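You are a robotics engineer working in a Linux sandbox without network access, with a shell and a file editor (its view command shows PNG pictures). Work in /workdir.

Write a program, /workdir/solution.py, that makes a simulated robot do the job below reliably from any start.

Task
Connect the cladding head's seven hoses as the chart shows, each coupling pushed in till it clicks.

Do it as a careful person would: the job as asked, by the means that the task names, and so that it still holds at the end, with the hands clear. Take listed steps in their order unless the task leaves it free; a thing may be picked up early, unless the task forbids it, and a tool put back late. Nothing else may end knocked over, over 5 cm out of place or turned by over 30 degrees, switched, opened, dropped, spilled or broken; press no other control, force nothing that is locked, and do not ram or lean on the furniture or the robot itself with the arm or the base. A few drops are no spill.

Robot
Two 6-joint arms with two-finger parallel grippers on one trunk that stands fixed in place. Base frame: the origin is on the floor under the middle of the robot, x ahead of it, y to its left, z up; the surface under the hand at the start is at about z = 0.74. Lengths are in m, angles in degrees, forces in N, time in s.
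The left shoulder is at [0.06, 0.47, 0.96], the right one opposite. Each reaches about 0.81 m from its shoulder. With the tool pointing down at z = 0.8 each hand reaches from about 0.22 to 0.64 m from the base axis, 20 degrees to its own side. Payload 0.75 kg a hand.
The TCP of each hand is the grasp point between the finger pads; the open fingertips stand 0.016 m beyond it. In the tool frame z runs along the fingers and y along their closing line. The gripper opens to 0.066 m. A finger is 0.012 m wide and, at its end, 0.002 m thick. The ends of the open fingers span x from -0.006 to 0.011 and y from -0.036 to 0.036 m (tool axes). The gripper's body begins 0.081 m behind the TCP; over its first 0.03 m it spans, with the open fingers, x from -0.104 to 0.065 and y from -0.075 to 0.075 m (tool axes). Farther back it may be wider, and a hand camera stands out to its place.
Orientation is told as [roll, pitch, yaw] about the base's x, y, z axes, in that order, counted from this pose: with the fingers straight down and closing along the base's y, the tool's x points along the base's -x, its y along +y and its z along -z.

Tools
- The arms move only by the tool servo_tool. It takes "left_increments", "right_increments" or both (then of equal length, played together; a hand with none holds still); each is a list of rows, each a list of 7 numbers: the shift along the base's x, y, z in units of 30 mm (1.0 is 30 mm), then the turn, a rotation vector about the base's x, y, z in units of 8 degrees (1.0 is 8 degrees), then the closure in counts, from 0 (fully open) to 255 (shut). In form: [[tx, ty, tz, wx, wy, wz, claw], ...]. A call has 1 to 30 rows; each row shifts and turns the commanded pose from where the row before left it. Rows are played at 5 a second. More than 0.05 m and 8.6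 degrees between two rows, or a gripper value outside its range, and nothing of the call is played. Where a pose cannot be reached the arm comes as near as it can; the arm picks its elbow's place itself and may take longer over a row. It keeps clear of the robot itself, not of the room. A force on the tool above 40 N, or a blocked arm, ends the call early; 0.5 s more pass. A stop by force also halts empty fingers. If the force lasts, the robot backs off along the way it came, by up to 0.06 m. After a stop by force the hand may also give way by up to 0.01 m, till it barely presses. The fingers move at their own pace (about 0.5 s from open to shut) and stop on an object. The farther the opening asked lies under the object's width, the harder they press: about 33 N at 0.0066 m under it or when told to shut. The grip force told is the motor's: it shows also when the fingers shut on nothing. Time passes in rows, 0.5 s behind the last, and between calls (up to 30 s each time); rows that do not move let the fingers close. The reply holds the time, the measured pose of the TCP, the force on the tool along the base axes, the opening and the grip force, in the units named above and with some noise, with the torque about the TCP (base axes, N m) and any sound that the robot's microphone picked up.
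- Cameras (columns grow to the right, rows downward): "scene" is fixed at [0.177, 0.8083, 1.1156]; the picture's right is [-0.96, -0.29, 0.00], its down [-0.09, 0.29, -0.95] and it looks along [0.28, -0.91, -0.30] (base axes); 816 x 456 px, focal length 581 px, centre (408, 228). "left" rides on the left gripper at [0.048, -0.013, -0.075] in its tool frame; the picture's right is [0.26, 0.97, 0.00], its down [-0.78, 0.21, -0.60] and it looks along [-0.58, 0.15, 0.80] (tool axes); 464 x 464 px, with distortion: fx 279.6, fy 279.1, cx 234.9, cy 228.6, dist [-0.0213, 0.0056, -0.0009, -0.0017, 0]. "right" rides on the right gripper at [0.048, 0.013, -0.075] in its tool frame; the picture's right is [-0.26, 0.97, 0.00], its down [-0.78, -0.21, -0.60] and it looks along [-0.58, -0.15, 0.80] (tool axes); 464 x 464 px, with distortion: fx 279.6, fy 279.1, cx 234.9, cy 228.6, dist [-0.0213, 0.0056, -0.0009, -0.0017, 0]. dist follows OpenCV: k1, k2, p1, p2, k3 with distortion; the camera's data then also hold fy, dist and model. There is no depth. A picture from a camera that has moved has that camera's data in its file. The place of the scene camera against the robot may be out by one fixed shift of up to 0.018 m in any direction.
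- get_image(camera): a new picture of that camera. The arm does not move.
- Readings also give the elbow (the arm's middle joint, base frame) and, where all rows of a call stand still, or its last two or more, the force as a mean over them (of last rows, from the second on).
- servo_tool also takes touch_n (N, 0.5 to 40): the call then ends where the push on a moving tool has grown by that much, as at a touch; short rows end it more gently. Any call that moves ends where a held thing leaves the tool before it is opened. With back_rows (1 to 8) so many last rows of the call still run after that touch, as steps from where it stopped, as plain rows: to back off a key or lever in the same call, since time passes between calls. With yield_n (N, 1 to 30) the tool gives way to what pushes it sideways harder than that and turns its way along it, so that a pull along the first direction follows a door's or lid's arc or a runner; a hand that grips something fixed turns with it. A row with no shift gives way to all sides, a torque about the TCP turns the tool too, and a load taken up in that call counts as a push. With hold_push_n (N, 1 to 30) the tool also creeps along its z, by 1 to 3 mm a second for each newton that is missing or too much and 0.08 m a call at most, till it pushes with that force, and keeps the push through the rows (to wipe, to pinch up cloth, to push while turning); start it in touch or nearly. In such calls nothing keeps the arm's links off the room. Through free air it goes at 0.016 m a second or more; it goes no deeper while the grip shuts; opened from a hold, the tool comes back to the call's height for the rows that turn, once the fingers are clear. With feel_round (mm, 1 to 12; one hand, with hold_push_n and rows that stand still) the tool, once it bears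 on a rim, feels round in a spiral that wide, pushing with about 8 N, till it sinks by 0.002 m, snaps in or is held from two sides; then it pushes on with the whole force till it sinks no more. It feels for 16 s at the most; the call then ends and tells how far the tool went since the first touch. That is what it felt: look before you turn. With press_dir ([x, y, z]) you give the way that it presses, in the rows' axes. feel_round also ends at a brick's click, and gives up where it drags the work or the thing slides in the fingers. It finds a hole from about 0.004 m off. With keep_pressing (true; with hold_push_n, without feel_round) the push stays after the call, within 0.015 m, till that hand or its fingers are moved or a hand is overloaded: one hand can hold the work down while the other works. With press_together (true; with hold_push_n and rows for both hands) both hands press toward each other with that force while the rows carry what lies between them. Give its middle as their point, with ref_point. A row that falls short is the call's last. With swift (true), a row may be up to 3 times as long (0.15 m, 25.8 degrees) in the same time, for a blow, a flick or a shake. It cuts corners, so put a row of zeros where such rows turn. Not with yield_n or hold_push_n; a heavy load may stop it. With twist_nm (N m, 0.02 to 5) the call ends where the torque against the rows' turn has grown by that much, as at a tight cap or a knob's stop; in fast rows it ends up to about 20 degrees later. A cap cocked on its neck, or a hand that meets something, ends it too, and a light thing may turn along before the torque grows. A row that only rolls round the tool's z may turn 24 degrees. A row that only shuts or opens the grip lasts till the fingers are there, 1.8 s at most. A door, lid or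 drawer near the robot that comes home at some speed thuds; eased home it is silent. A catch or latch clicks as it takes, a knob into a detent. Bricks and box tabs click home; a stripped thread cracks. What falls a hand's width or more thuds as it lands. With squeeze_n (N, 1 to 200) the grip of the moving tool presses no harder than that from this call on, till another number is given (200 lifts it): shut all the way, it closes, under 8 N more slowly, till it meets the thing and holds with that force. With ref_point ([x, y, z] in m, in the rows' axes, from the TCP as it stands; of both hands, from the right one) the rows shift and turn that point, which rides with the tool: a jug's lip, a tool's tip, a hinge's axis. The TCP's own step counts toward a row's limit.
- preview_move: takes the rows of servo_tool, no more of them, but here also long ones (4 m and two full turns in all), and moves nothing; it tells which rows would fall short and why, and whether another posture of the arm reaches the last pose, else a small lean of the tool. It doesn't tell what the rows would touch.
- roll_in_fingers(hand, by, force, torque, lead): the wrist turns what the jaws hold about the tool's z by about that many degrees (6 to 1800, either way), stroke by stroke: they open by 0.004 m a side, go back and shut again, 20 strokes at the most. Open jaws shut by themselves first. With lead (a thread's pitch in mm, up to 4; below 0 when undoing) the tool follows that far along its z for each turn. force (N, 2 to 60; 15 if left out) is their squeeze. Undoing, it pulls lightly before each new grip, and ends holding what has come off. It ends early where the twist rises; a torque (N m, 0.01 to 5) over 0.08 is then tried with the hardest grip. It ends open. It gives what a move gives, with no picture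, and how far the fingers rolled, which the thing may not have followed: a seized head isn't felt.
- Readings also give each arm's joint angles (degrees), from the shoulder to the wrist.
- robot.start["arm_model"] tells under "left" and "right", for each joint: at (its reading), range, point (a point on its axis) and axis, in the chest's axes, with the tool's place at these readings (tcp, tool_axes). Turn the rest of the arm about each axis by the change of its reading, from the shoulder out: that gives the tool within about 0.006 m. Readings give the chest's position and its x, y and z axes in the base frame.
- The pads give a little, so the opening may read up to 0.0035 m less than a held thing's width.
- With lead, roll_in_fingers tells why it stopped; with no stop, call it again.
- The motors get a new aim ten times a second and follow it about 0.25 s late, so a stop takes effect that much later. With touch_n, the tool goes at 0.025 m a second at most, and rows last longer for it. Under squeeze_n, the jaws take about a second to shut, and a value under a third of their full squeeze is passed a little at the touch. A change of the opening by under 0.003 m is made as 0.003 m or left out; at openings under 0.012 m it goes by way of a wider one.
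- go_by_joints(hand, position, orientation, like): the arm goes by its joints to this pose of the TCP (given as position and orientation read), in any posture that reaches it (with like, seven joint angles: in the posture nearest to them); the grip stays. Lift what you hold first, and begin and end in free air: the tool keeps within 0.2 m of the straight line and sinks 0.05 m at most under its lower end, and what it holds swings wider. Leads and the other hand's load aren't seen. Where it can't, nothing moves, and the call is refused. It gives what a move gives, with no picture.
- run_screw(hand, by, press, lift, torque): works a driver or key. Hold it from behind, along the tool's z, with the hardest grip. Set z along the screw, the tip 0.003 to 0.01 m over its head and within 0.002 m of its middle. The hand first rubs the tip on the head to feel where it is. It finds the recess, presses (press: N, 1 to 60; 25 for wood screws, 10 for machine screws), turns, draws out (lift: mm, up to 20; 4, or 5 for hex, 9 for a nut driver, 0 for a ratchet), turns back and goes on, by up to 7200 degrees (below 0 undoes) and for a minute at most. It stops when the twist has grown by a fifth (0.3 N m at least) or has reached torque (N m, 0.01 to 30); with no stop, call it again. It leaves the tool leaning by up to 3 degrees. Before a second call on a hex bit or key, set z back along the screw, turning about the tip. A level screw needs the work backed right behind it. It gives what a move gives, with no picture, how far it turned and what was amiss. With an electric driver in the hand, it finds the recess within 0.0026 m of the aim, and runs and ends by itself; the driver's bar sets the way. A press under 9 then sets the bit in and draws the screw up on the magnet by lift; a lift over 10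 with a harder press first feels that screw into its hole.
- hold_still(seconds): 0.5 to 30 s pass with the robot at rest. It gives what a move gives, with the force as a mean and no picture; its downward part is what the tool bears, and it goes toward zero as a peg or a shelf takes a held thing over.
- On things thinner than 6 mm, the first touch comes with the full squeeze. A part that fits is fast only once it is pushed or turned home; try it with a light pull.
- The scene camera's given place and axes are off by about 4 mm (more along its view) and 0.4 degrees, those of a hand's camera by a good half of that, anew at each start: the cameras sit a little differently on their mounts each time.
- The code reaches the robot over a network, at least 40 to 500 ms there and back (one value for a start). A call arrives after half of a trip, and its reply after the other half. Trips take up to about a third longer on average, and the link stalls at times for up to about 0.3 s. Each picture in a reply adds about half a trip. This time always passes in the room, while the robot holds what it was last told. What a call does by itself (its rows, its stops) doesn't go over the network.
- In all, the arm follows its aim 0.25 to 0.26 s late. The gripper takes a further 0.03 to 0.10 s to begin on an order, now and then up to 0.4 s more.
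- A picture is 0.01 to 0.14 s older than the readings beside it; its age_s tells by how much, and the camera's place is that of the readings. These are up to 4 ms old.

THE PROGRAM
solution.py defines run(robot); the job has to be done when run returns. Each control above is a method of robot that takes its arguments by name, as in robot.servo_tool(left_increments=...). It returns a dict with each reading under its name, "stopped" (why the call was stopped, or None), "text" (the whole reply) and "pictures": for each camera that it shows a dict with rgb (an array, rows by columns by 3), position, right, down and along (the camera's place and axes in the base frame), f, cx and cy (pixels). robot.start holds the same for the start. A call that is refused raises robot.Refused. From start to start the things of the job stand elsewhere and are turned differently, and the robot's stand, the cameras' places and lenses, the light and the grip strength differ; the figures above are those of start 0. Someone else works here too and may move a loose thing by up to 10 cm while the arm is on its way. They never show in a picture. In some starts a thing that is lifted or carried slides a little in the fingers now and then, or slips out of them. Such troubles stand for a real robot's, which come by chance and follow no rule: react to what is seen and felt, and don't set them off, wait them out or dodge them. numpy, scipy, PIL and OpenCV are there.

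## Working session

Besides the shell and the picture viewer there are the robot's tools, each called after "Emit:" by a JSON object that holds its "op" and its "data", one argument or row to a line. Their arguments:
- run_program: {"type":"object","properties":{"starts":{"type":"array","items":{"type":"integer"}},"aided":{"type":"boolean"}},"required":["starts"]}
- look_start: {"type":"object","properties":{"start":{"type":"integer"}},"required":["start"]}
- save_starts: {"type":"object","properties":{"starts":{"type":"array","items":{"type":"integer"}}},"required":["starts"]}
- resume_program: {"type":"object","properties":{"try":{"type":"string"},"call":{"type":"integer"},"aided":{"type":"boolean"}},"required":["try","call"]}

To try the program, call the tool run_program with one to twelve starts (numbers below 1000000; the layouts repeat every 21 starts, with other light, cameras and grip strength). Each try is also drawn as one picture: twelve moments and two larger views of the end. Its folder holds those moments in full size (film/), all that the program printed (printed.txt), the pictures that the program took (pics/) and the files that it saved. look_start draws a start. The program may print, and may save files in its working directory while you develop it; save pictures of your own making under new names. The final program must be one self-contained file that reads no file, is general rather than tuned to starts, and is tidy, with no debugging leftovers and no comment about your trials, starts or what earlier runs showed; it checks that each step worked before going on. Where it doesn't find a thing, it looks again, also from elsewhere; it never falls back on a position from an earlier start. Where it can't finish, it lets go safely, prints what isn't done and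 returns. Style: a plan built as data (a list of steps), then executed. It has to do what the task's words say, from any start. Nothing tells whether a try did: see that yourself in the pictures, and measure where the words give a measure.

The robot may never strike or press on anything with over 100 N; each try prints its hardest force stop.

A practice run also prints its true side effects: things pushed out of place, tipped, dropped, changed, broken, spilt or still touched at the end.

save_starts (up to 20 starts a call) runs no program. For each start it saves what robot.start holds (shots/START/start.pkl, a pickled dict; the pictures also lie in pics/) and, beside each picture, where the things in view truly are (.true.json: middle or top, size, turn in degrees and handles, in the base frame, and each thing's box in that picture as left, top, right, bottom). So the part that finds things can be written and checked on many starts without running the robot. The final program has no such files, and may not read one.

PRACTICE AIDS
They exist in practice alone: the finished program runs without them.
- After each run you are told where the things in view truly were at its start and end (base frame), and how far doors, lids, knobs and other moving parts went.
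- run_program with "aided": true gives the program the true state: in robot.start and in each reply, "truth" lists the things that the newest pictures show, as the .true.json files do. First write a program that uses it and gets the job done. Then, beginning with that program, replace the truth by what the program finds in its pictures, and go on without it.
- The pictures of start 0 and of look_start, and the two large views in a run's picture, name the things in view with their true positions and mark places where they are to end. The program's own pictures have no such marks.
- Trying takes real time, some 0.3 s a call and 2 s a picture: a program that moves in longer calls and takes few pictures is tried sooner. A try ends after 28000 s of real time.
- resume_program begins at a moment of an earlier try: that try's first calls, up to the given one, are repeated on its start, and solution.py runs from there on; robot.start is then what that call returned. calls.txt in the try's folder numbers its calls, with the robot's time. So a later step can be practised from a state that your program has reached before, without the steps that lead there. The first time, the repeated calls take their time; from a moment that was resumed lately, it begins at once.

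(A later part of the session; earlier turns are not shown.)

```bash
cd /workdir && cat parts/p80_plugging.py parts/p90_plan.py
```

```text
# ---------------------------------------------------------------- plugging

# The tries at a port: how far above its middle the nipple is aimed, and whether it is felt in.
ENTRIES = [(0.0004, False), (0.0011, False), (0.0004, True), (-0.0005, False), (0.0004, True)]
MOST_PUSH = 32.0
PORT_OPENING = 0.021
# How far behind its tip the pads take a coupling to pull it out, and its hose to push it home.
PULLING_HOLD, PUSHING_HOLD = 0.033, FERRULE_END + 0.007


def plugging(cell, hand, held, port):
    """The cost of plugging a held coupling into a port, and the tool's axes for it."""
    tip = cell.ports[port] + 0.009 * cell.along
    return hand.easiest((roll / 12, *held_pose(held, tip, cell.row[2], 0.0, -hand.side * np.radians(roll)))
                        for roll in (0, 7, 14, 20, 25, 30))[::2]


def plug_costs(cell, port):
    return {hand: plugging(cell, hand, USUAL_HOLD, port)[0] for hand in cell.hands.values()}


def line_up(cell, hand, held, port):
    """Brings a held coupling in front of a port, and gives the tool's pose at which its tip enters."""
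    now, mouth, along = held, cell.ports[port], cell.along
    for gap in (0.028, 0.013, 0.013):
        R = plugging(cell, hand, now, port)[1]
        if R is None:
            raise Trouble("the port is out of reach with this hold")
        p = mouth - gap * along - R @ now.tip
        if np.linalg.norm(p - hand.p) > 0.04:
            hand.travel([(p - 0.035 * along + 0.035 * UP, R), (p - 0.008 * along + 0.004 * UP, R)], speed=0.12)
        hand.step(p - 0.004 * along, R, rows=2)
        hand.step(p, R)
        check_hold(hand)
        view = hand.look()
        last, now = now, track(view, held)
        pixel = find_hole(view, cell.ports[port], cell.row[2], 0.004)
        if pixel is not None:
            ray = view.rays(pixel)[0]
            mouth = view.p + ray * ((cell.ports[port] - view.p) @ ray)
        note("   line", port, gap, "moved", ((now.tip - held.tip) * 1000).round(1), round(np.degrees(np.arcsin(now.axis[2]) - np.arcsin(held.axis[2])), 1), "score", round(now.score, 2), "hole", pixel is not None and ((mouth - cell.ports[port]) * 1000).round(1))
        if now.score < 0.2 or not 0.0 < now.axis[2] < 0.6 or not 0.012 < -now.tip[0] < 0.042:
            raise Trouble("the coupling has shifted too far in the fingers")
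        if gap < 0.02 and now.gap(last) < 0.002:
            break
    R = turn(np.cross(R @ now.axis, along)) @ R
    return mouth - R @ now.tip, R


class Line:
    """A hand's way into a port, through the pose p, R."""

    def __init__(self, hand, p, R, along):
        self.hand, self.p, self.R, self.along = hand, p, R, along

    def depth(self):
        return (self.hand.p - self.p) @ self.along

    def astray(self):
        return np.linalg.norm(self.hand.p - self.p - self.depth() * self.along)

    def load(self):
        return -self.hand.force @ self.along

    def go_on(self, further, harder=0.0):
        self.hand.step(self.p + (self.depth() + further) * self.along, self.R, harder * self.along,
                       rows=1 + int(harder / 5))


def start_in(cell, hand, held, port):
    """Puts a held coupling's nipple well into a port, so that it stays there by itself."""
    along = cell.along
    cell.heard.discard("snap")
    for higher, by_feel in ENTRIES:
        p, R = line_up(cell, hand, held, port)
        cell.doubtful[port] = held.colour
        line = Line(hand, p + higher * UP, R, along)
        for gap in (0.008, 0.004, 0.0015):
            hand.step(line.p - gap * along, R)
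        check_hold(hand)
        lead, idle = hand.lead(), line.load()
        note("   front", ((hand.p - p) * 1000).round(1), hand.force)
        if by_feel:
            hand.feel_round(along)
            if line.astray() < 0.0045:
                line.p = hand.p - line.depth() * along
        else:
            line.go_on(0.0035)
        for _ in range(7):
            if line.astray() > 0.0035:
                break
            line.go_on(0.002, 1.5)
            note("      in", ((hand.p - p) * 1000).round(1), hand.force)
            if hand.stopped or line.depth() > 0.0085 or line.load() - idle > (12 if line.depth() > 0.0035 else 7):
                break
        view = hand.look()
        now = track(view, held).in_base(*view.tool)
        depth = cell.depth_in(port, now)
        entered = (depth > (0.0055 if line.depth() > 0.008 else 0.007)
                   and np.linalg.norm(now.tip - cell.ports[port] - depth * along) < 0.004)
        hand.ease(lead)
        note("   entered?", entered, round(depth * 1000, 1), ((now.tip - cell.ports[port] - depth * along) * 1000).round(1), "score", round(now.score, 2), "feel", by_feel, "eased", hand.force)
        check_hold(hand)
        if entered or "snap" in cell.heard:
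            hand.grip(PORT_OPENING)
            cell.plugged[port] = now
            del cell.doubtful[port]
            return
        held = track(view, held, (cell.ports[port] + 0.0005 * along, along))
        for _ in range(4):
            if line.depth() > -0.01:
                line.go_on(-0.007)
    raise Trouble("the nipple did not go into the port")


def strain_till(cell, hand, R, way, sound):
    """Pushes or pulls along a way till a sound is heard, and rocks when the arm can give little more."""
    line, lead, at_most = Line(hand, hand.p, R, way), hand.lead(), 0

    def over():
        return hand.stopped or sound in cell.heard or hand.width < HOSE_WIDTHS[0] or line.depth() > 0.022

    def spare():
        return min(hand.spare_push(way), MOST_PUSH - line.load())
    for _ in range(16):
        line.go_on(0.0005, np.clip(spare(), 0.0, 6.0 if line.load() < 14 else 3.5))
        note("      push", ((hand.p - line.p) * 1000).round(1), hand.force, "spare", round(hand.spare_push(way), 1), sound * (sound in cell.heard))
        at_most += spare() < 1.5
        if not over() and (spare() < 5 or line.load() > 22):
            hand.rock(way)
            note("      rock", ((hand.p - line.p) * 1000).round(1), hand.force, "spare", round(hand.spare_push(way), 1), sound * (sound in cell.heard))
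        if over() or at_most > 3:
            break
    hand.ease(lead)


def straddle(cell, hand, port, behind, R):
    """Brings the open fingers' pads round a plugged coupling or its hose, so far behind its tip."""
    p = cell.ports[port] + (cell.depth_in(port, cell.plugged[port]) - behind) * cell.along - R @ PADS
    hand.step(p, R, rows=2)
    hand.settle(p, R, tries=2)
    note("   straddle", ((hand.p - p) * 1000).round(1))


def push_home(cell, hand, port):
    """Takes a started coupling by the hose behind its ferrule, and pushes it in till it clicks."""
    R = hand.R
    for _ in range(3):
        straddle(cell, hand, port, PUSHING_HOLD, R)
        hand.grip(SHUT)
        note("   regrip", hand.width, hand.force)
        if HOSE_WIDTHS[0] < hand.width < HOSE_WIDTHS[1]:
            strain_till(cell, hand, R, cell.along, "snap")
        hand.grip(PORT_OPENING)
        if "snap" in cell.heard:
            return
        found = cell.in_port(hand.look(), port, cell.plugged[port].colour)
        if found is None:
            break
        cell.plugged[port] = found
    raise Trouble("the coupling did not click")


def come_over(cell, port, behind, attempt):
    """Brings a hand's open fingers just above a plugged coupling or its hose."""
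    costs = plug_costs(cell, port)
    hands = sorted((hand for hand in costs if np.isfinite(costs[hand])), key=costs.get)
    if not hands:
        raise Trouble("the port is out of reach")
    hand = cell.call(hands[attempt % len(hands)])
    R = plugging(cell, hand, USUAL_HOLD, port)[1]
    p = cell.plugged[port].at(behind) - R @ PADS
    hand.opening = PORT_OPENING
    hand.travel([(p - 0.07 * R[:, 2], R)])
    for above in (0.035, 0.015):
        hand.step(p - above * R[:, 2], R, rows=2)
    return hand


def unplug(cell, port):
    """Draws a coupling out of its port. Gives the hand, and how the coupling lies in its fingers."""
    coupling = cell.plugged[port]
    hand = come_over(cell, port, PULLING_HOLD, 0)
    straddle(cell, hand, port, PULLING_HOLD, hand.R)
    held = close_on(hand, coupling)
    cell.doubtful[port] = coupling.colour
    strain_till(cell, hand, hand.R, -cell.along, "pop")
    if "pop" not in cell.heard:
        hand.grip(PORT_OPENING)
        raise Trouble("the coupling does not come out")
    cell.heard.discard("pop")
    cell.clicked.discard(port)
    del cell.plugged[port]
    hand.step(hand.p - 0.025 * cell.along, hand.R, rows=3)
    check_hold(hand)
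    del cell.doubtful[port]
    return hand, held


# ---------------------------------------------------------------- the steps

PASSING_COST = 8.0
HOPELESS = 17.0


@dataclass(eq=False)
class Hose:
    """A line of the chart, with what helps to know its hose's free end once the other is plugged."""
    colour: str
    ports: tuple
    others: list = field(default_factory=list)  # the couplings as they lay before it was lifted
    free_end: Coupling = None  # about where its free end should lie
    side: int = 0  # the side of the port on which it was laid

    def __str__(self):
        return f"the {self.colour} hose from {self.ports[0]} to {self.ports[1]}"

    def count(self, ports):
        return sum(port in ports for port in self.ports)


def doubt(cell, coupling):
    """A cost for a coupling that is ill seen, or that a hand has failed to take up."""
    misses = sum(np.linalg.norm(missed - coupling.at(MIDDLE)) < 0.012 for missed in cell.missed)
    return 6.0 * misses + 10.0 * (coupling.score < TRUSTED)


def urgency(cell, bench, coupling):
    """How much a loose hose would be in the way of plugged ones: it lies close before the white ones' ports."""
    ports = [cell.ports[port] for hose in cell.hoses if hose.colour == "white" for port in hose.ports]
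    pair = [other.tip for other in bench.of_colour(coupling.colour) if np.linalg.norm(other.tip - coupling.tip) < 0.07]
    return max(np.interp(np.linalg.norm((tip - port)[:2]), (0.04, 0.08, 0.15, 0.2), (7, 2, 2, 0))
               for tip in pair for port in ports)


def fetch_costs(cell, coupling, grasp):
    """For each hand: what it costs to get a coupling into it, and the hand that has to take it up."""
    direct = {hand: grasp_pose(cell, hand, coupling, grasp)[0] for hand in cell.hands.values()}
    return {hand: min((direct[hand], hand), (direct[cell.other(hand)] + PASSING_COST, cell.other(hand)),
                      key=lambda option: option[0]) for hand in direct}


def beginnings(cell, hose):
    """The ways to begin a hose: cost, port, hand, and the side on which its free end is laid."""
    options = []
    for (port, last), side in itertools.product((hose.ports, hose.ports[::-1]), (1, -1)):
        y = cell.ports[port][1]
        for hand, cost in plug_costs(cell, port).items():
            if np.isfinite(cost):
                cost += 0.5 * max(pose[0] for pose in laying(hand, USUAL_HOLD, y, side))
                cost += 3 * (side * (cell.ports[last][1] - y) < 0) + 20 * (abs(y + side * 0.2) > 0.54)
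            if np.isfinite(cost):
                fetch = fetch_costs(cell, landing(y, side), OPEN_GRASP)
                cost += min(fetch[taker][0] + more for taker, more in plug_costs(cell, last).items())
                options.append((cost, port, hand, side))
    return options


def lay_and_start(cell, hose, hand, held, port, side):
    hose.free_end, hose.side = landing(cell.ports[port][1], side), side
    hang_and_lay(hand, held, cell.ports[port][1], side)
    start_in(cell, hand, held, port)


def start_first_end(cell, hose, attempt):
    """Starts one end of a loose hose in one of its ports, or brings the hose to where a hand can do that."""
    bench, options, ways = cell.survey(closely=attempt > 0), [], beginnings(cell, hose)
    for coupling in bench.of_colour(hose.colour):
        grasp, curl, doubts = find_grasp(coupling, bench.clutter), bench.curl(coupling), doubt(cell, coupling)
        fetch, bonus = fetch_costs(cell, coupling, grasp), urgency(cell, bench, coupling)
        options += [(cost + fetch[hand][0] + doubts - bonus + 2.5 * (curl != side),
                     coupling, grasp, fetch[hand][1], port, hand, side)
                    for cost, port, hand, side in ways if doubts < HOPELESS and np.isfinite(cost + fetch[hand][0])]
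    if not options:
        if not attempt:
            raise Trouble(f"no loose {hose.colour} coupling can be taken up")
        shift_hose(cell, bench, hose.colour)
        return
    cost, coupling, grasp, giver, port, hand, side = min(options, key=lambda option: option[0])
    note("FIRST", hose.colour, port, hand.name, "side", side, "curl", bench.curl(coupling), "giver", giver.name, "cost", round(cost, 1), "at", coupling.tip, "of", len(bench.of_colour(hose.colour)))
    held = take_up(cell, giver, coupling, grasp)
    if giver is hand:
        hose.others = bench.loose
        lay_and_start(cell, hose, hand, held, port, side)
    else:
        place = passing_place(giver, bench)
        hang_and_lay(giver, held, place.tip[1] + giver.side * 0.03, giver.side)
        put_down(giver, held, place)


def begin_again(cell, hose, bench, side):
    """Unplugs a hose whose free end can't be got at, and lays it down anew."""
    port = next(port for port in hose.ports if port in cell.plugged)
    note("AGAIN", port, side)
    hose.others = bench.loose
    lay_and_start(cell, hose, *unplug(cell, port), port, side)


def find_free_end(cell, hose, bench):
    """The loose coupling that is on the same hose as the plugged one, or None where that isn't clear."""
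    plugged = cell.seated(next(port for port in hose.ports if port in cell.plugged), hose.colour)
    costs = bench.mates(plugged)
    for coupling in costs:
        unmoved = any(other.colour == hose.colour and other.gap(coupling) < 0.006 for other in hose.others)
        costs[coupling] += (15.0 * unmoved + 8.0 * (coupling.score < TRUSTED)
                            + min(6.0, np.linalg.norm(coupling.tip - hose.free_end.tip) / 0.025))
    order = sorted(costs, key=costs.get)
    note("mates", [(c.tip[:2].round(3).tolist(), float(round(costs[c], 1)), float(round(bench.way(c, plugged)[0], 1))) for c in order[:2]], len(costs))
    if sum(other.colour == hose.colour and other.count(cell.plugged) < 2 for other in cell.hoses) == 1:
        return min(order, key=lambda coupling: costs[coupling] + doubt(cell, coupling), default=None)
    best, second = (sorted(costs.values()) + [np.inf] * 2)[:2]
    return order[0] if best < 32 and second > best + 6 else None


def start_second_end(cell, hose, attempt):
    """Starts the free end of a begun hose in its other port, or brings it to where a hand can do that."""
    port = next(port for port in hose.ports if port not in cell.plugged)
    bench = cell.survey(closely=attempt > 0)
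    coupling, costs = find_free_end(cell, hose, bench), {}
    if coupling is not None and doubt(cell, coupling) < HOPELESS:
        hose.free_end, grasp = coupling, find_grasp(coupling, bench.clutter)
        fetch = fetch_costs(cell, coupling, grasp)
        costs = {hand: fetch[hand][0] + cost for hand, cost in plug_costs(cell, port).items()}
    if np.isinf(min(costs.values(), default=np.inf)):
        if not attempt:
            raise Trouble("the hose's free end can't be taken up")
        begin_again(cell, hose, bench, hose.side if attempt == 1 else -hose.side)
        return
    hand = min(costs, key=costs.get)
    giver = fetch[hand][1]
    note("SECOND", hose.colour, port, hand.name, "giver", giver.name, "cost", round(costs[hand], 1), "at", coupling.tip, round(np.degrees(yaw_of(coupling.axis))))
    held = take_up(cell, giver, coupling, grasp)
    if giver is hand:
        carry(hand, held, cell.ports[port][1])
        start_in(cell, hand, held, port)
    else:
        hose.free_end = passing_place(giver, bench)
        carry(giver, held, hose.free_end.tip[1])
        put_down(giver, held, hose.free_end)


def click_in(cell, hose, attempt):
    """Pushes a hose's started coupling home."""
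    port = next(port for port in hose.ports if port in cell.plugged and port not in cell.clicked)
    near = [hand for hand in cell.hands.values() if cell.at_port(hand, port)]
    if not near:
        cell.heard.discard("snap")
    hand = near[0] if near else come_over(cell, port, PUSHING_HOLD, attempt)
    cell.doubtful[port] = hose.colour
    if "snap" not in cell.heard:
        push_home(cell, hand, port)
    del cell.doubtful[port]
    cell.plugged[port] = cell.seated(port, hose.colour)
    cell.clicked.add(port)
    cell.checked = False
    note("PLUGGED", port)
    hand.rise()


def check_ports(cell, _attempt):
    cell.doubtful.update({port: coupling.colour for port, coupling in cell.plugged.items()})
    cell.inspect()
    cell.checked = True


def clear_hands(cell, _attempt):
    for hand in cell.hands.values():
        let_go(cell, hand)
        cell.rest(hand)


# ---------------------------------------------------------------- the plan

@dataclass
class Step:
    title: str
    act: Callable[[int], None]  # is given the number of the attempt
    done: Callable[[], bool]
    ready: Callable[[], bool] = lambda: True
    attempts: int = 9
    tried: int = 0
    trouble: str = ""


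def hoses_on_chart(letters):
    """The hoses in the order of work: the green one lies among the white ones, and long spans go under short ones."""
    white = sorted(zip("1234", letters), key=lambda ports: PORT_NAMES.index(ports[0]) - PORT_NAMES.index(ports[1]))
    return [Hose("green", ("ARGON", "GAS")), *(Hose("white", ports) for ports in white),
            Hose("blue", ("COLD", "IN")), Hose("red", ("WARM", "OUT"))]


def hose_steps(cell, hose):
    def started():
        return hose.count(cell.plugged)

    def home():
        return hose.count(cell.clicked)

    def none_half_done():
        return all(other.colour != hose.colour or other.count(cell.plugged) != 1 for other in cell.hoses)
    return [
        Step(f"start one end of {hose}", partial(start_first_end, cell, hose), lambda: started() > 0,
             ready=none_half_done),
        Step(f"click in one end of {hose}", partial(click_in, cell, hose), lambda: home() > 0,
             ready=lambda: started() > 0),
        Step(f"start the other end of {hose}", partial(start_second_end, cell, hose), lambda: started() == 2,
             ready=lambda: started() == 1 and home() == 1),
        Step(f"click in the other end of {hose}", partial(click_in, cell, hose), lambda: home() == 2,
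             ready=lambda: started() == 2),
    ]


def make_plan(cell):
    cell.hoses = hoses_on_chart(cell.letters)
    return [*(step for hose in cell.hoses for step in hose_steps(cell, hose)),
            Step("look that every coupling sits in its port", partial(check_ports, cell), lambda: cell.checked),
            Step("take the hands clear", partial(clear_hands, cell),
                 lambda: all(cell.resting(hand) for hand in cell.hands.values()))]


def execute(cell, plan):
    """Keeps taking the first open step of a plan, also one that has come undone. Gives those that stay undone."""
    while step := next((s for s in plan if s.tried < s.attempts and not s.done() and s.ready()), None):
        step.tried += 1
        try:
            step.act(step.tried - 1)
            if "pop" in cell.heard:
                raise Trouble("a coupling has come out")
        except Trouble as trouble:
            step.trouble = str(trouble)
            note("TROUBLE", trouble)
            for hand in cell.hands.values():
                let_go(cell, hand)
            with contextlib.suppress(Trouble):
                cell.inspect()
    return [step for step in plan if not step.done()]


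def run(robot):
    cell = Cell(robot)
    undone = execute(cell, [Step("find the ports and read the chart", cell.gauge_arms,
                                 lambda: cell.letters is not None, attempts=3)])
    undone = undone or execute(cell, make_plan(cell))
    for step in undone:
        print("Not done:", step.title, f"({step.trouble})" if step.trouble else "")
    if not undone:
        print("All seven hoses are connected.")
```

```bash
cd /workdir && cat parts/p10_model.py parts/p50_hand.py parts/p55_grasp.py
```

```text
# ---------------------------------------------------------------- the arm's model

JOINTS = [0, 1, 3, 4, 5, 6]
# Joint offsets, the camera's shift and turn on its mount, and the joints' give per N m.
ERROR_MEAN = np.r_[np.zeros(12), np.radians([0.0, 0.04, 0.28, 0.12])]
ERROR_SPREAD = np.r_[np.radians([0.8, 0.5, 0.5, 2.0, 2.0, 2.5]), [0.0025] * 3,
                     np.radians([0.3] * 3), np.radians([0.02, 0.04, 0.1, 0.1])]


class ArmModel:
    """Kinematics of one arm, and how its true poses differ from those that are read."""

    def __init__(self, start, hand):
        model, chest = start["arm_model"][hand], np.array(start["chest position"])
        self.q0 = np.radians(model["at"])[JOINTS]
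        self.points = np.array(model["point"])[JOINTS] + chest
        self.axes = unit(np.array(model["axis"])[JOINTS])
        self.limits = np.radians(model["range"])[JOINTS]
        self.p0 = np.array(model["tcp"]) + chest
        self.R0 = Rotation.from_matrix(np.array(model["tool_axes"]).T).as_matrix()
        p, R = camera_pose(start["pictures"][hand])
        self.mount = self.R0.T @ (p - self.p0), self.R0.T @ R
        self.errors = ERROR_MEAN.copy()

    def chain(self, q):
        """The tool's pose, and a point on each joint's axis with that axis."""
        R, t = np.eye(3), np.zeros(3)
        points, axes = np.empty((6, 3)), np.empty((6, 3))
        for i in range(6):
            points[i], axes[i] = R @ self.points[i] + t, R @ self.axes[i]
            R = R @ turn(self.axes[i] * (q[i] - self.q0[i]))
            t = points[i] - R @ self.points[i]
        return R @ self.p0 + t, R @ self.R0, points, axes

    def solve(self, p, R, q):
        """Joint angles near q for a pose, or None."""
        for _ in range(40):
            at, axes_now, points, axes = self.chain(q)
            miss = np.r_[p - at, 0.2 * cv2.Rodrigues(R @ axes_now.T)[0].ravel()]
            if np.linalg.norm(miss) < 5e-5:
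                return q
            J = np.vstack([np.cross(axes, at - points).T, 0.2 * axes.T])
            step = J.T @ np.linalg.solve(J @ J.T + 2e-6 * np.eye(6), miss)
            step *= min(1.0, 0.4 / np.abs(step).max())
            q = np.clip(q + step, self.limits[:, 0], self.limits[:, 1])
        return None

    def seed(self, p, R):
        """Joint angles with the elbow up and the wrist bent forward that come near a pose, or None."""
        shoulder, elbow, wrist = self.points[[1, 2, 4]]
        upper, fore = np.linalg.norm(elbow - shoulder), np.linalg.norm(wrist - elbow)

        def angles(span):
            length = np.linalg.norm(span)
            lift = np.arccos(np.clip((upper ** 2 + length ** 2 - fore ** 2) / (2 * upper * length), -1, 1))
            bend = np.arccos(np.clip((length ** 2 - upper ** 2 - fore ** 2) / (2 * upper * fore), -1, 1))
            return np.array([yaw_of(span) * self.axes[0, 2], -lift - np.arcsin(span[2] / length), bend])
        span = p + R @ self.R0.T @ (wrist - self.p0) - shoulder
        if not 0.12 < np.linalg.norm(span) < upper + fore:
            return None
        q = np.r_[self.q0[:3] + angles(span) - angles(wrist - shoulder), 0.0, 0.0, 0.0]
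        q[0] = wrap(q[0])
        _, straight, _, axes = self.chain(q)
        forearm, bending = unit(axes[3]), np.cross(axes[4], straight[:, 2])
        aside = R[:, 2] - forearm * (R[:, 2] @ forearm)
        q[3] = np.arctan2(np.cross(bending, aside) @ forearm, bending @ aside)
        q[4] = np.arccos(np.clip(R[:, 2] @ straight[:, 2], -1, 1))
        _, bent, _, axes = self.chain(q)
        q[5] = turn_of(R @ bent.T) @ axes[5]
        return q

    def weight_torques(self, q):
        _, R, points, axes = self.chain(q)
        links = [(1, 0.8, (points[1] + points[2]) / 2), (2, 0.8, (points[2] + points[4]) / 2),
                 (5, 1.0, points[4] + 0.09 * R[:, 2] - 0.015 * R[:, 0])]
        torques = np.zeros(6)
        for last, mass, centre in links:
            levers = np.cross(centre - points, -9.8 * mass * UP)
            torques[:last + 1] += (axes * levers).sum(1)[:last + 1]
        return torques

    def offsets(self, torques, errors):
        return errors[:6] + np.r_[0, errors[12:], 0] * torques

    def true_tool(self, q):
        """Where the tool is when its joints read q."""
        return self.chain(q + self.offsets(self.weight_torques(q), self.errors))[:2]

    def refined(self, q, p, R):
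        """Joint readings with the digits that the tool's pose adds to them."""
        fine = self.solve(p, R, q)
        return q if fine is None else fine

    def camera_on(self, p, R, errors):
        return p + R @ (self.mount[0] + errors[6:9]), R @ turn(errors[9:12]) @ self.mount[1]

    def place(self, view):
        """Gives a view the true poses of its tool and its camera."""
        view.tool = self.true_tool(view.joints)
        view.p, view.R = self.camera_on(*view.tool, self.errors)
        return view

    def view(self, picture, hand, q):
        p, R = camera_pose(picture)
        R = R @ self.mount[1].T
        return self.place(View(picture, hand, self.refined(q, p - R @ self.mount[0], R)))

    def jacobian(self, q):
        at, _, points, axes = self.chain(q)
        return np.vstack([np.cross(axes, at - points).T, axes.T])


# ---------------------------------------------------------------- the hands

OPEN, SHUT = 0.066, 0.0
# How far each joint trails its command through friction, and how stiff it is (N m a radian).
SLACK = np.radians([0.1, 0.7, 0.35, 0.15, 0.15, 0.15])
STIFFNESS = np.array([70.0, 250.0, 330.0, 65.0, 115.0, 18.0])
NO_FORCE = np.zeros(3)
# The first joint is the weakest: it gives no more once it trails its command by this much.
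MOST_LAG = np.radians(6.3)
PADS = np.array([0.0034, 0.0, 0.0095])


def steps_between(poses):
    return [(b[0] - a[0], turn_of(b[1] @ a[1].T)) for a, b in zip(poses, poses[1:])]


class Hand:
    """One arm. Its poses are true ones, with the gauged errors taken out."""

    def __init__(self, robot, name, heard):
        self.robot, self.name, self.side, self.heard = robot, name, SIDE[name], heard
        self.model = ArmModel(robot.start, name)
        self.opening = OPEN
        self.lens = View(robot.start["pictures"][name], name, None)
        self.open_free = None
        self.slack = np.zeros(6)
        self.take_readings(robot.start)
        self.aim = self.told

    def take_readings(self, reply):
        angles = Rotation.from_euler("xyz", reply[f"{self.name}_orientation"], degrees=True)
        self.told = np.array(reply[f"{self.name}_position"]), angles.as_matrix() @ TOOL_DOWN
        self.q = self.model.refined(np.radians(reply[f"{self.name}_joint angles"])[JOINTS], *self.told)
        self.p, self.R = self.model.true_tool(self.q)
        self.force = np.array(reply[f"{self.name}_force"])
        self.width = reply[f"{self.name}_gripper_width"]
        self.stopped = reply.get("stopped")
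        self.heard.update(re.findall(r"\w+", str(reply.get("heard") or "")))

    def look(self):
        view = self.model.view(self.robot.get_image(camera=self.name)["pictures"][self.name], self.name, self.q)
        if self.open_free is not None and self.opening == OPEN:
            view.free = self.open_free
        return view

    def would_see(self, p, R, points):
        """The share of some points that the camera would show past the open fingers."""
        uv = self.lens.project(points, self.model.camera_on(p, R, self.model.errors))
        return sample(self.open_free, uv).mean()

    def posture(self, p, R, near=None):
        """The joint readings that put the tool at a pose with the wrist bent forward, or None."""
        model = self.model
        for seed in (near, model.seed(p, R)):
            q = None if seed is None else model.solve(p, R, seed)
            if q is not None and q[4] > 0:
                return q - model.offsets(model.weight_torques(q), model.errors)
        return None

    def strain(self, p, R):
        """How near a pose is to the end of the arm's reach: 0 well within it, infinite beyond."""
        q, model = self.posture(p, R), self.model
        if q is None or q[4] < 0.25 or (np.abs(q - model.limits.T) < 0.06).any():
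            return np.inf
        stretch = np.linalg.norm(model.chain(q)[2][4] - model.points[1])
        return np.inf if stretch > 0.587 else max(0, stretch - 0.54) / 0.025 + max(0, 0.45 - q[4]) / 0.1

    def easiest(self, options, backs=(0.0,)):
        """Of options (cost, p, R) the one that costs least with its strain, there or backs behind it."""
        best = np.inf, None, None
        for cost, p, R in options:
            if cost < best[0]:
                cost += max(self.strain(p - back * R[:, 2], R) for back in backs)
                best = min(best, (cost, p, R), key=lambda option: option[0])
        return best

    def send(self, steps, **options):
        """Plays steps (shift, turn) of the command, a row to each."""
        claw = int(round(255 * (1 - self.opening / OPEN)))
        rows = []
        for shift, spin in steps:
            n = int(max(np.linalg.norm(shift) / 0.048, np.linalg.norm(spin) / 0.146)) + 1
            rows += [[*map(float, shift / n / 0.03), *map(float, np.degrees(spin) / n / 8), claw]] * n
            self.aim = self.aim[0] + shift, turn(spin) @ self.aim[1]
        for i in range(0, len(rows), 30):
            try:
                self.take_readings(self.robot.servo_tool(**{f"{self.name}_increments": rows[i:i + 30]}, **options))
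            except self.robot.Refused as refusal:
                self.aim = self.told
                raise Trouble(f"a move was refused ({refusal})") from refusal
            if self.stopped:
                self.aim, self.slack = self.told, np.zeros(6)
                break

    def play(self, postures, push=NO_FORCE, **options):
        """Goes through postures, a row to each, and presses harder by push on the way."""
        give = self.model.jacobian(self.q)[:3].T @ push / STIFFNESS
        poses, last = [self.model.chain(self.q + self.slack)], self.q
        for i, q in enumerate(postures):
            self.slack = np.clip(self.slack + 4 * (q - last), -SLACK, SLACK)
            poses.append(self.model.chain(q + self.slack + give * (i + 1) / len(postures)))
            last = q
        self.send(steps_between(poses), **options)

    def travel(self, poses, speed=0.25):
        """Goes through poses in free air, turning the joints evenly from one to the next."""
        path, last = [], self.q
        for p, R in poses:
            q = None if p is None else self.posture(p, R)
            if q is None:
                raise Trouble("a place is out of reach")
            (p0, R0), (p1, R1) = self.model.chain(last)[:2], self.model.chain(q)[:2]
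            n = int(max(np.linalg.norm(p1 - p0) / (0.2 * speed), np.linalg.norm(turn_of(R1 @ R0.T)) / 0.12,
                        np.abs(q - last).max() / 0.2)) + 1
            path += [last + (q - last) * (i + 1) / n for i in range(n)]
            last = q
        self.play(path)
        if self.stopped:
            raise Trouble(self.stopped)

    def step(self, p, R, push=NO_FORCE, rows=1, **options):
        """Goes straight to a pose nearby."""
        spin, path = turn_of(R @ self.R.T), [self.q]
        for share in np.arange(1, rows + 1) / rows:
            path.append(self.posture(self.p + share * (p - self.p), turn(share * spin) @ self.R, path[-1]))
            if path[-1] is None:
                raise Trouble("a place is out of reach")
        self.play(path[1:], push, **options)

    def settle(self, p, R, within=0.001, tries=3):
        """Works the tool up to a pose against the joints' friction."""
        for _ in range(tries):
            if np.linalg.norm(p - self.p) < within and np.linalg.norm(turn_of(R @ self.R.T)) < 15 * within:
                break
            self.step(p, R)

    def feel_round(self, along):
        """Presses on and feels round till the held thing sinks into a hole."""
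        self.send([(np.zeros(3), np.zeros(3))] * 5, hold_push_n=8, feel_round=4, press_dir=[*map(float, along)])
        self.aim, self.slack = self.told, np.zeros(6)

    def lead(self):
        """How far the command is ahead of the tool."""
        return self.aim[0] - self.told[0], turn_of(self.aim[1] @ self.told[1].T)

    def spare_push(self, along):
        """How much harder the arm can push."""
        lever = self.model.jacobian(self.q)[:3, 0]
        lag = abs(lever @ self.lead()[0]) / (lever @ lever)
        return (MOST_LAG - lag) * STIFFNESS[0] / max(abs(lever @ along), 0.05)

    def rock(self, along):
        """Rolls the pads to and fro about a line through them and keeps up the push."""
        spin = 0.12 * along
        swing = np.linalg.lstsq(self.model.jacobian(self.q), np.r_[np.cross(self.R @ PADS, spin), spin], rcond=1e-3)[0]
        swing *= min(1.0, 0.3 / np.abs(swing).max())
        swing += np.clip(4 * swing, -SLACK, SLACK)
        aim = self.model.refined(self.q, *self.aim)
        self.send(steps_between([self.model.chain(aim + way * swing) for way in (0, 1, 1, -1, -1, 1, 1, -1, -1, 0)]))

    def ease(self, lead):
        """Takes the push off by giving the command the lead that it had in free air."""
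        shift, spin = self.lead()
        self.send([((lead[0] - shift) / 2, (lead[1] - spin) / 2)] * 2)

    def grip(self, opening):
        self.opening = opening
        self.send([(np.zeros(3), np.zeros(3))])

    def rise(self, by=0.06):
        """Draws the fingers back along their length."""
        self.step(self.p - by * self.R[:, 2], self.R, rows=3)


# ---------------------------------------------------------------- ways to hold a coupling

BODY_WIDTHS = 0.0110, 0.0145
HOSE_WIDTHS = 0.0025, 0.0090


@dataclass
class Grasp:
    """Where the fingers go round a coupling: how far behind its tip, and how far to its left and right."""
    hold: float
    left: float
    right: float
    cost: float


def find_grasp(coupling, clutter):
    """The grasp with most room for the fingers. clutter(points) tells what else lies on the bench."""
    ahead = heading(yaw_of(coupling.axis))
    aside, across = np.cross(UP, ahead), np.arange(0.0095, 0.021, 0.001)
    grasps = []
    for cost, hold in ((0.0, 0.03), (0.3, 0.026), (0.5, 0.033), (0.8, 0.022), (1.5, 0.019)):
        stations = coupling.at(hold + np.linspace(-0.003, 0.011, 8)) - 0.002 * UP
        reaches = []
        for side in (aside, -aside):
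            taken = clutter(stations[:, None] + across[:, None] * side).mean(0)
            room = across[np.argmax(np.r_[taken[:-1] > 0.2, True])]
            reaches.append(np.clip(room - 0.004, 0.0088, 0.015))
            cost += 3 * min(1.0, taken[1:4].mean() / 0.5) + (0.015 - reaches[-1]) / 0.01
        grasps.append(Grasp(hold, *reaches, cost))
    return min(grasps, key=lambda grasp: grasp.cost)


OPEN_GRASP = Grasp(0.03, 0.015, 0.015, 0.0)


def finger_points(p, R, opening, heights=(0.0,)):
    """Points on the fingers' outer faces, at heights above their ends."""
    return p + np.array([[x, side * (opening / 2 + 0.002 + 0.43 * height), 0.016 - height]
                         for height in heights for x in (-0.0018 - 0.15 * height, 0.0086 + 0.15 * height)
                         for side in (-1, 1)]) @ R.T


def held_pose(held, tip, yaw, rise=0.0, roll=0.0):
    """The tool's pose that puts a held coupling's tip at a place, heading along yaw."""
    left = unit([0, 1, 0] - held.axis[1] * held.axis)
    R = turn(UP * yaw) @ turn([0, -rise, 0]) @ turn([roll, 0, 0]) @ np.array([held.axis, left, np.cross(held.axis, left)])
    return tip - R @ held.tip, R


USUAL_HOLD = Coupling("white", np.array([-0.029, 0.0, 0.02]), np.array([-0.966, 0.0, 0.259]))
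```

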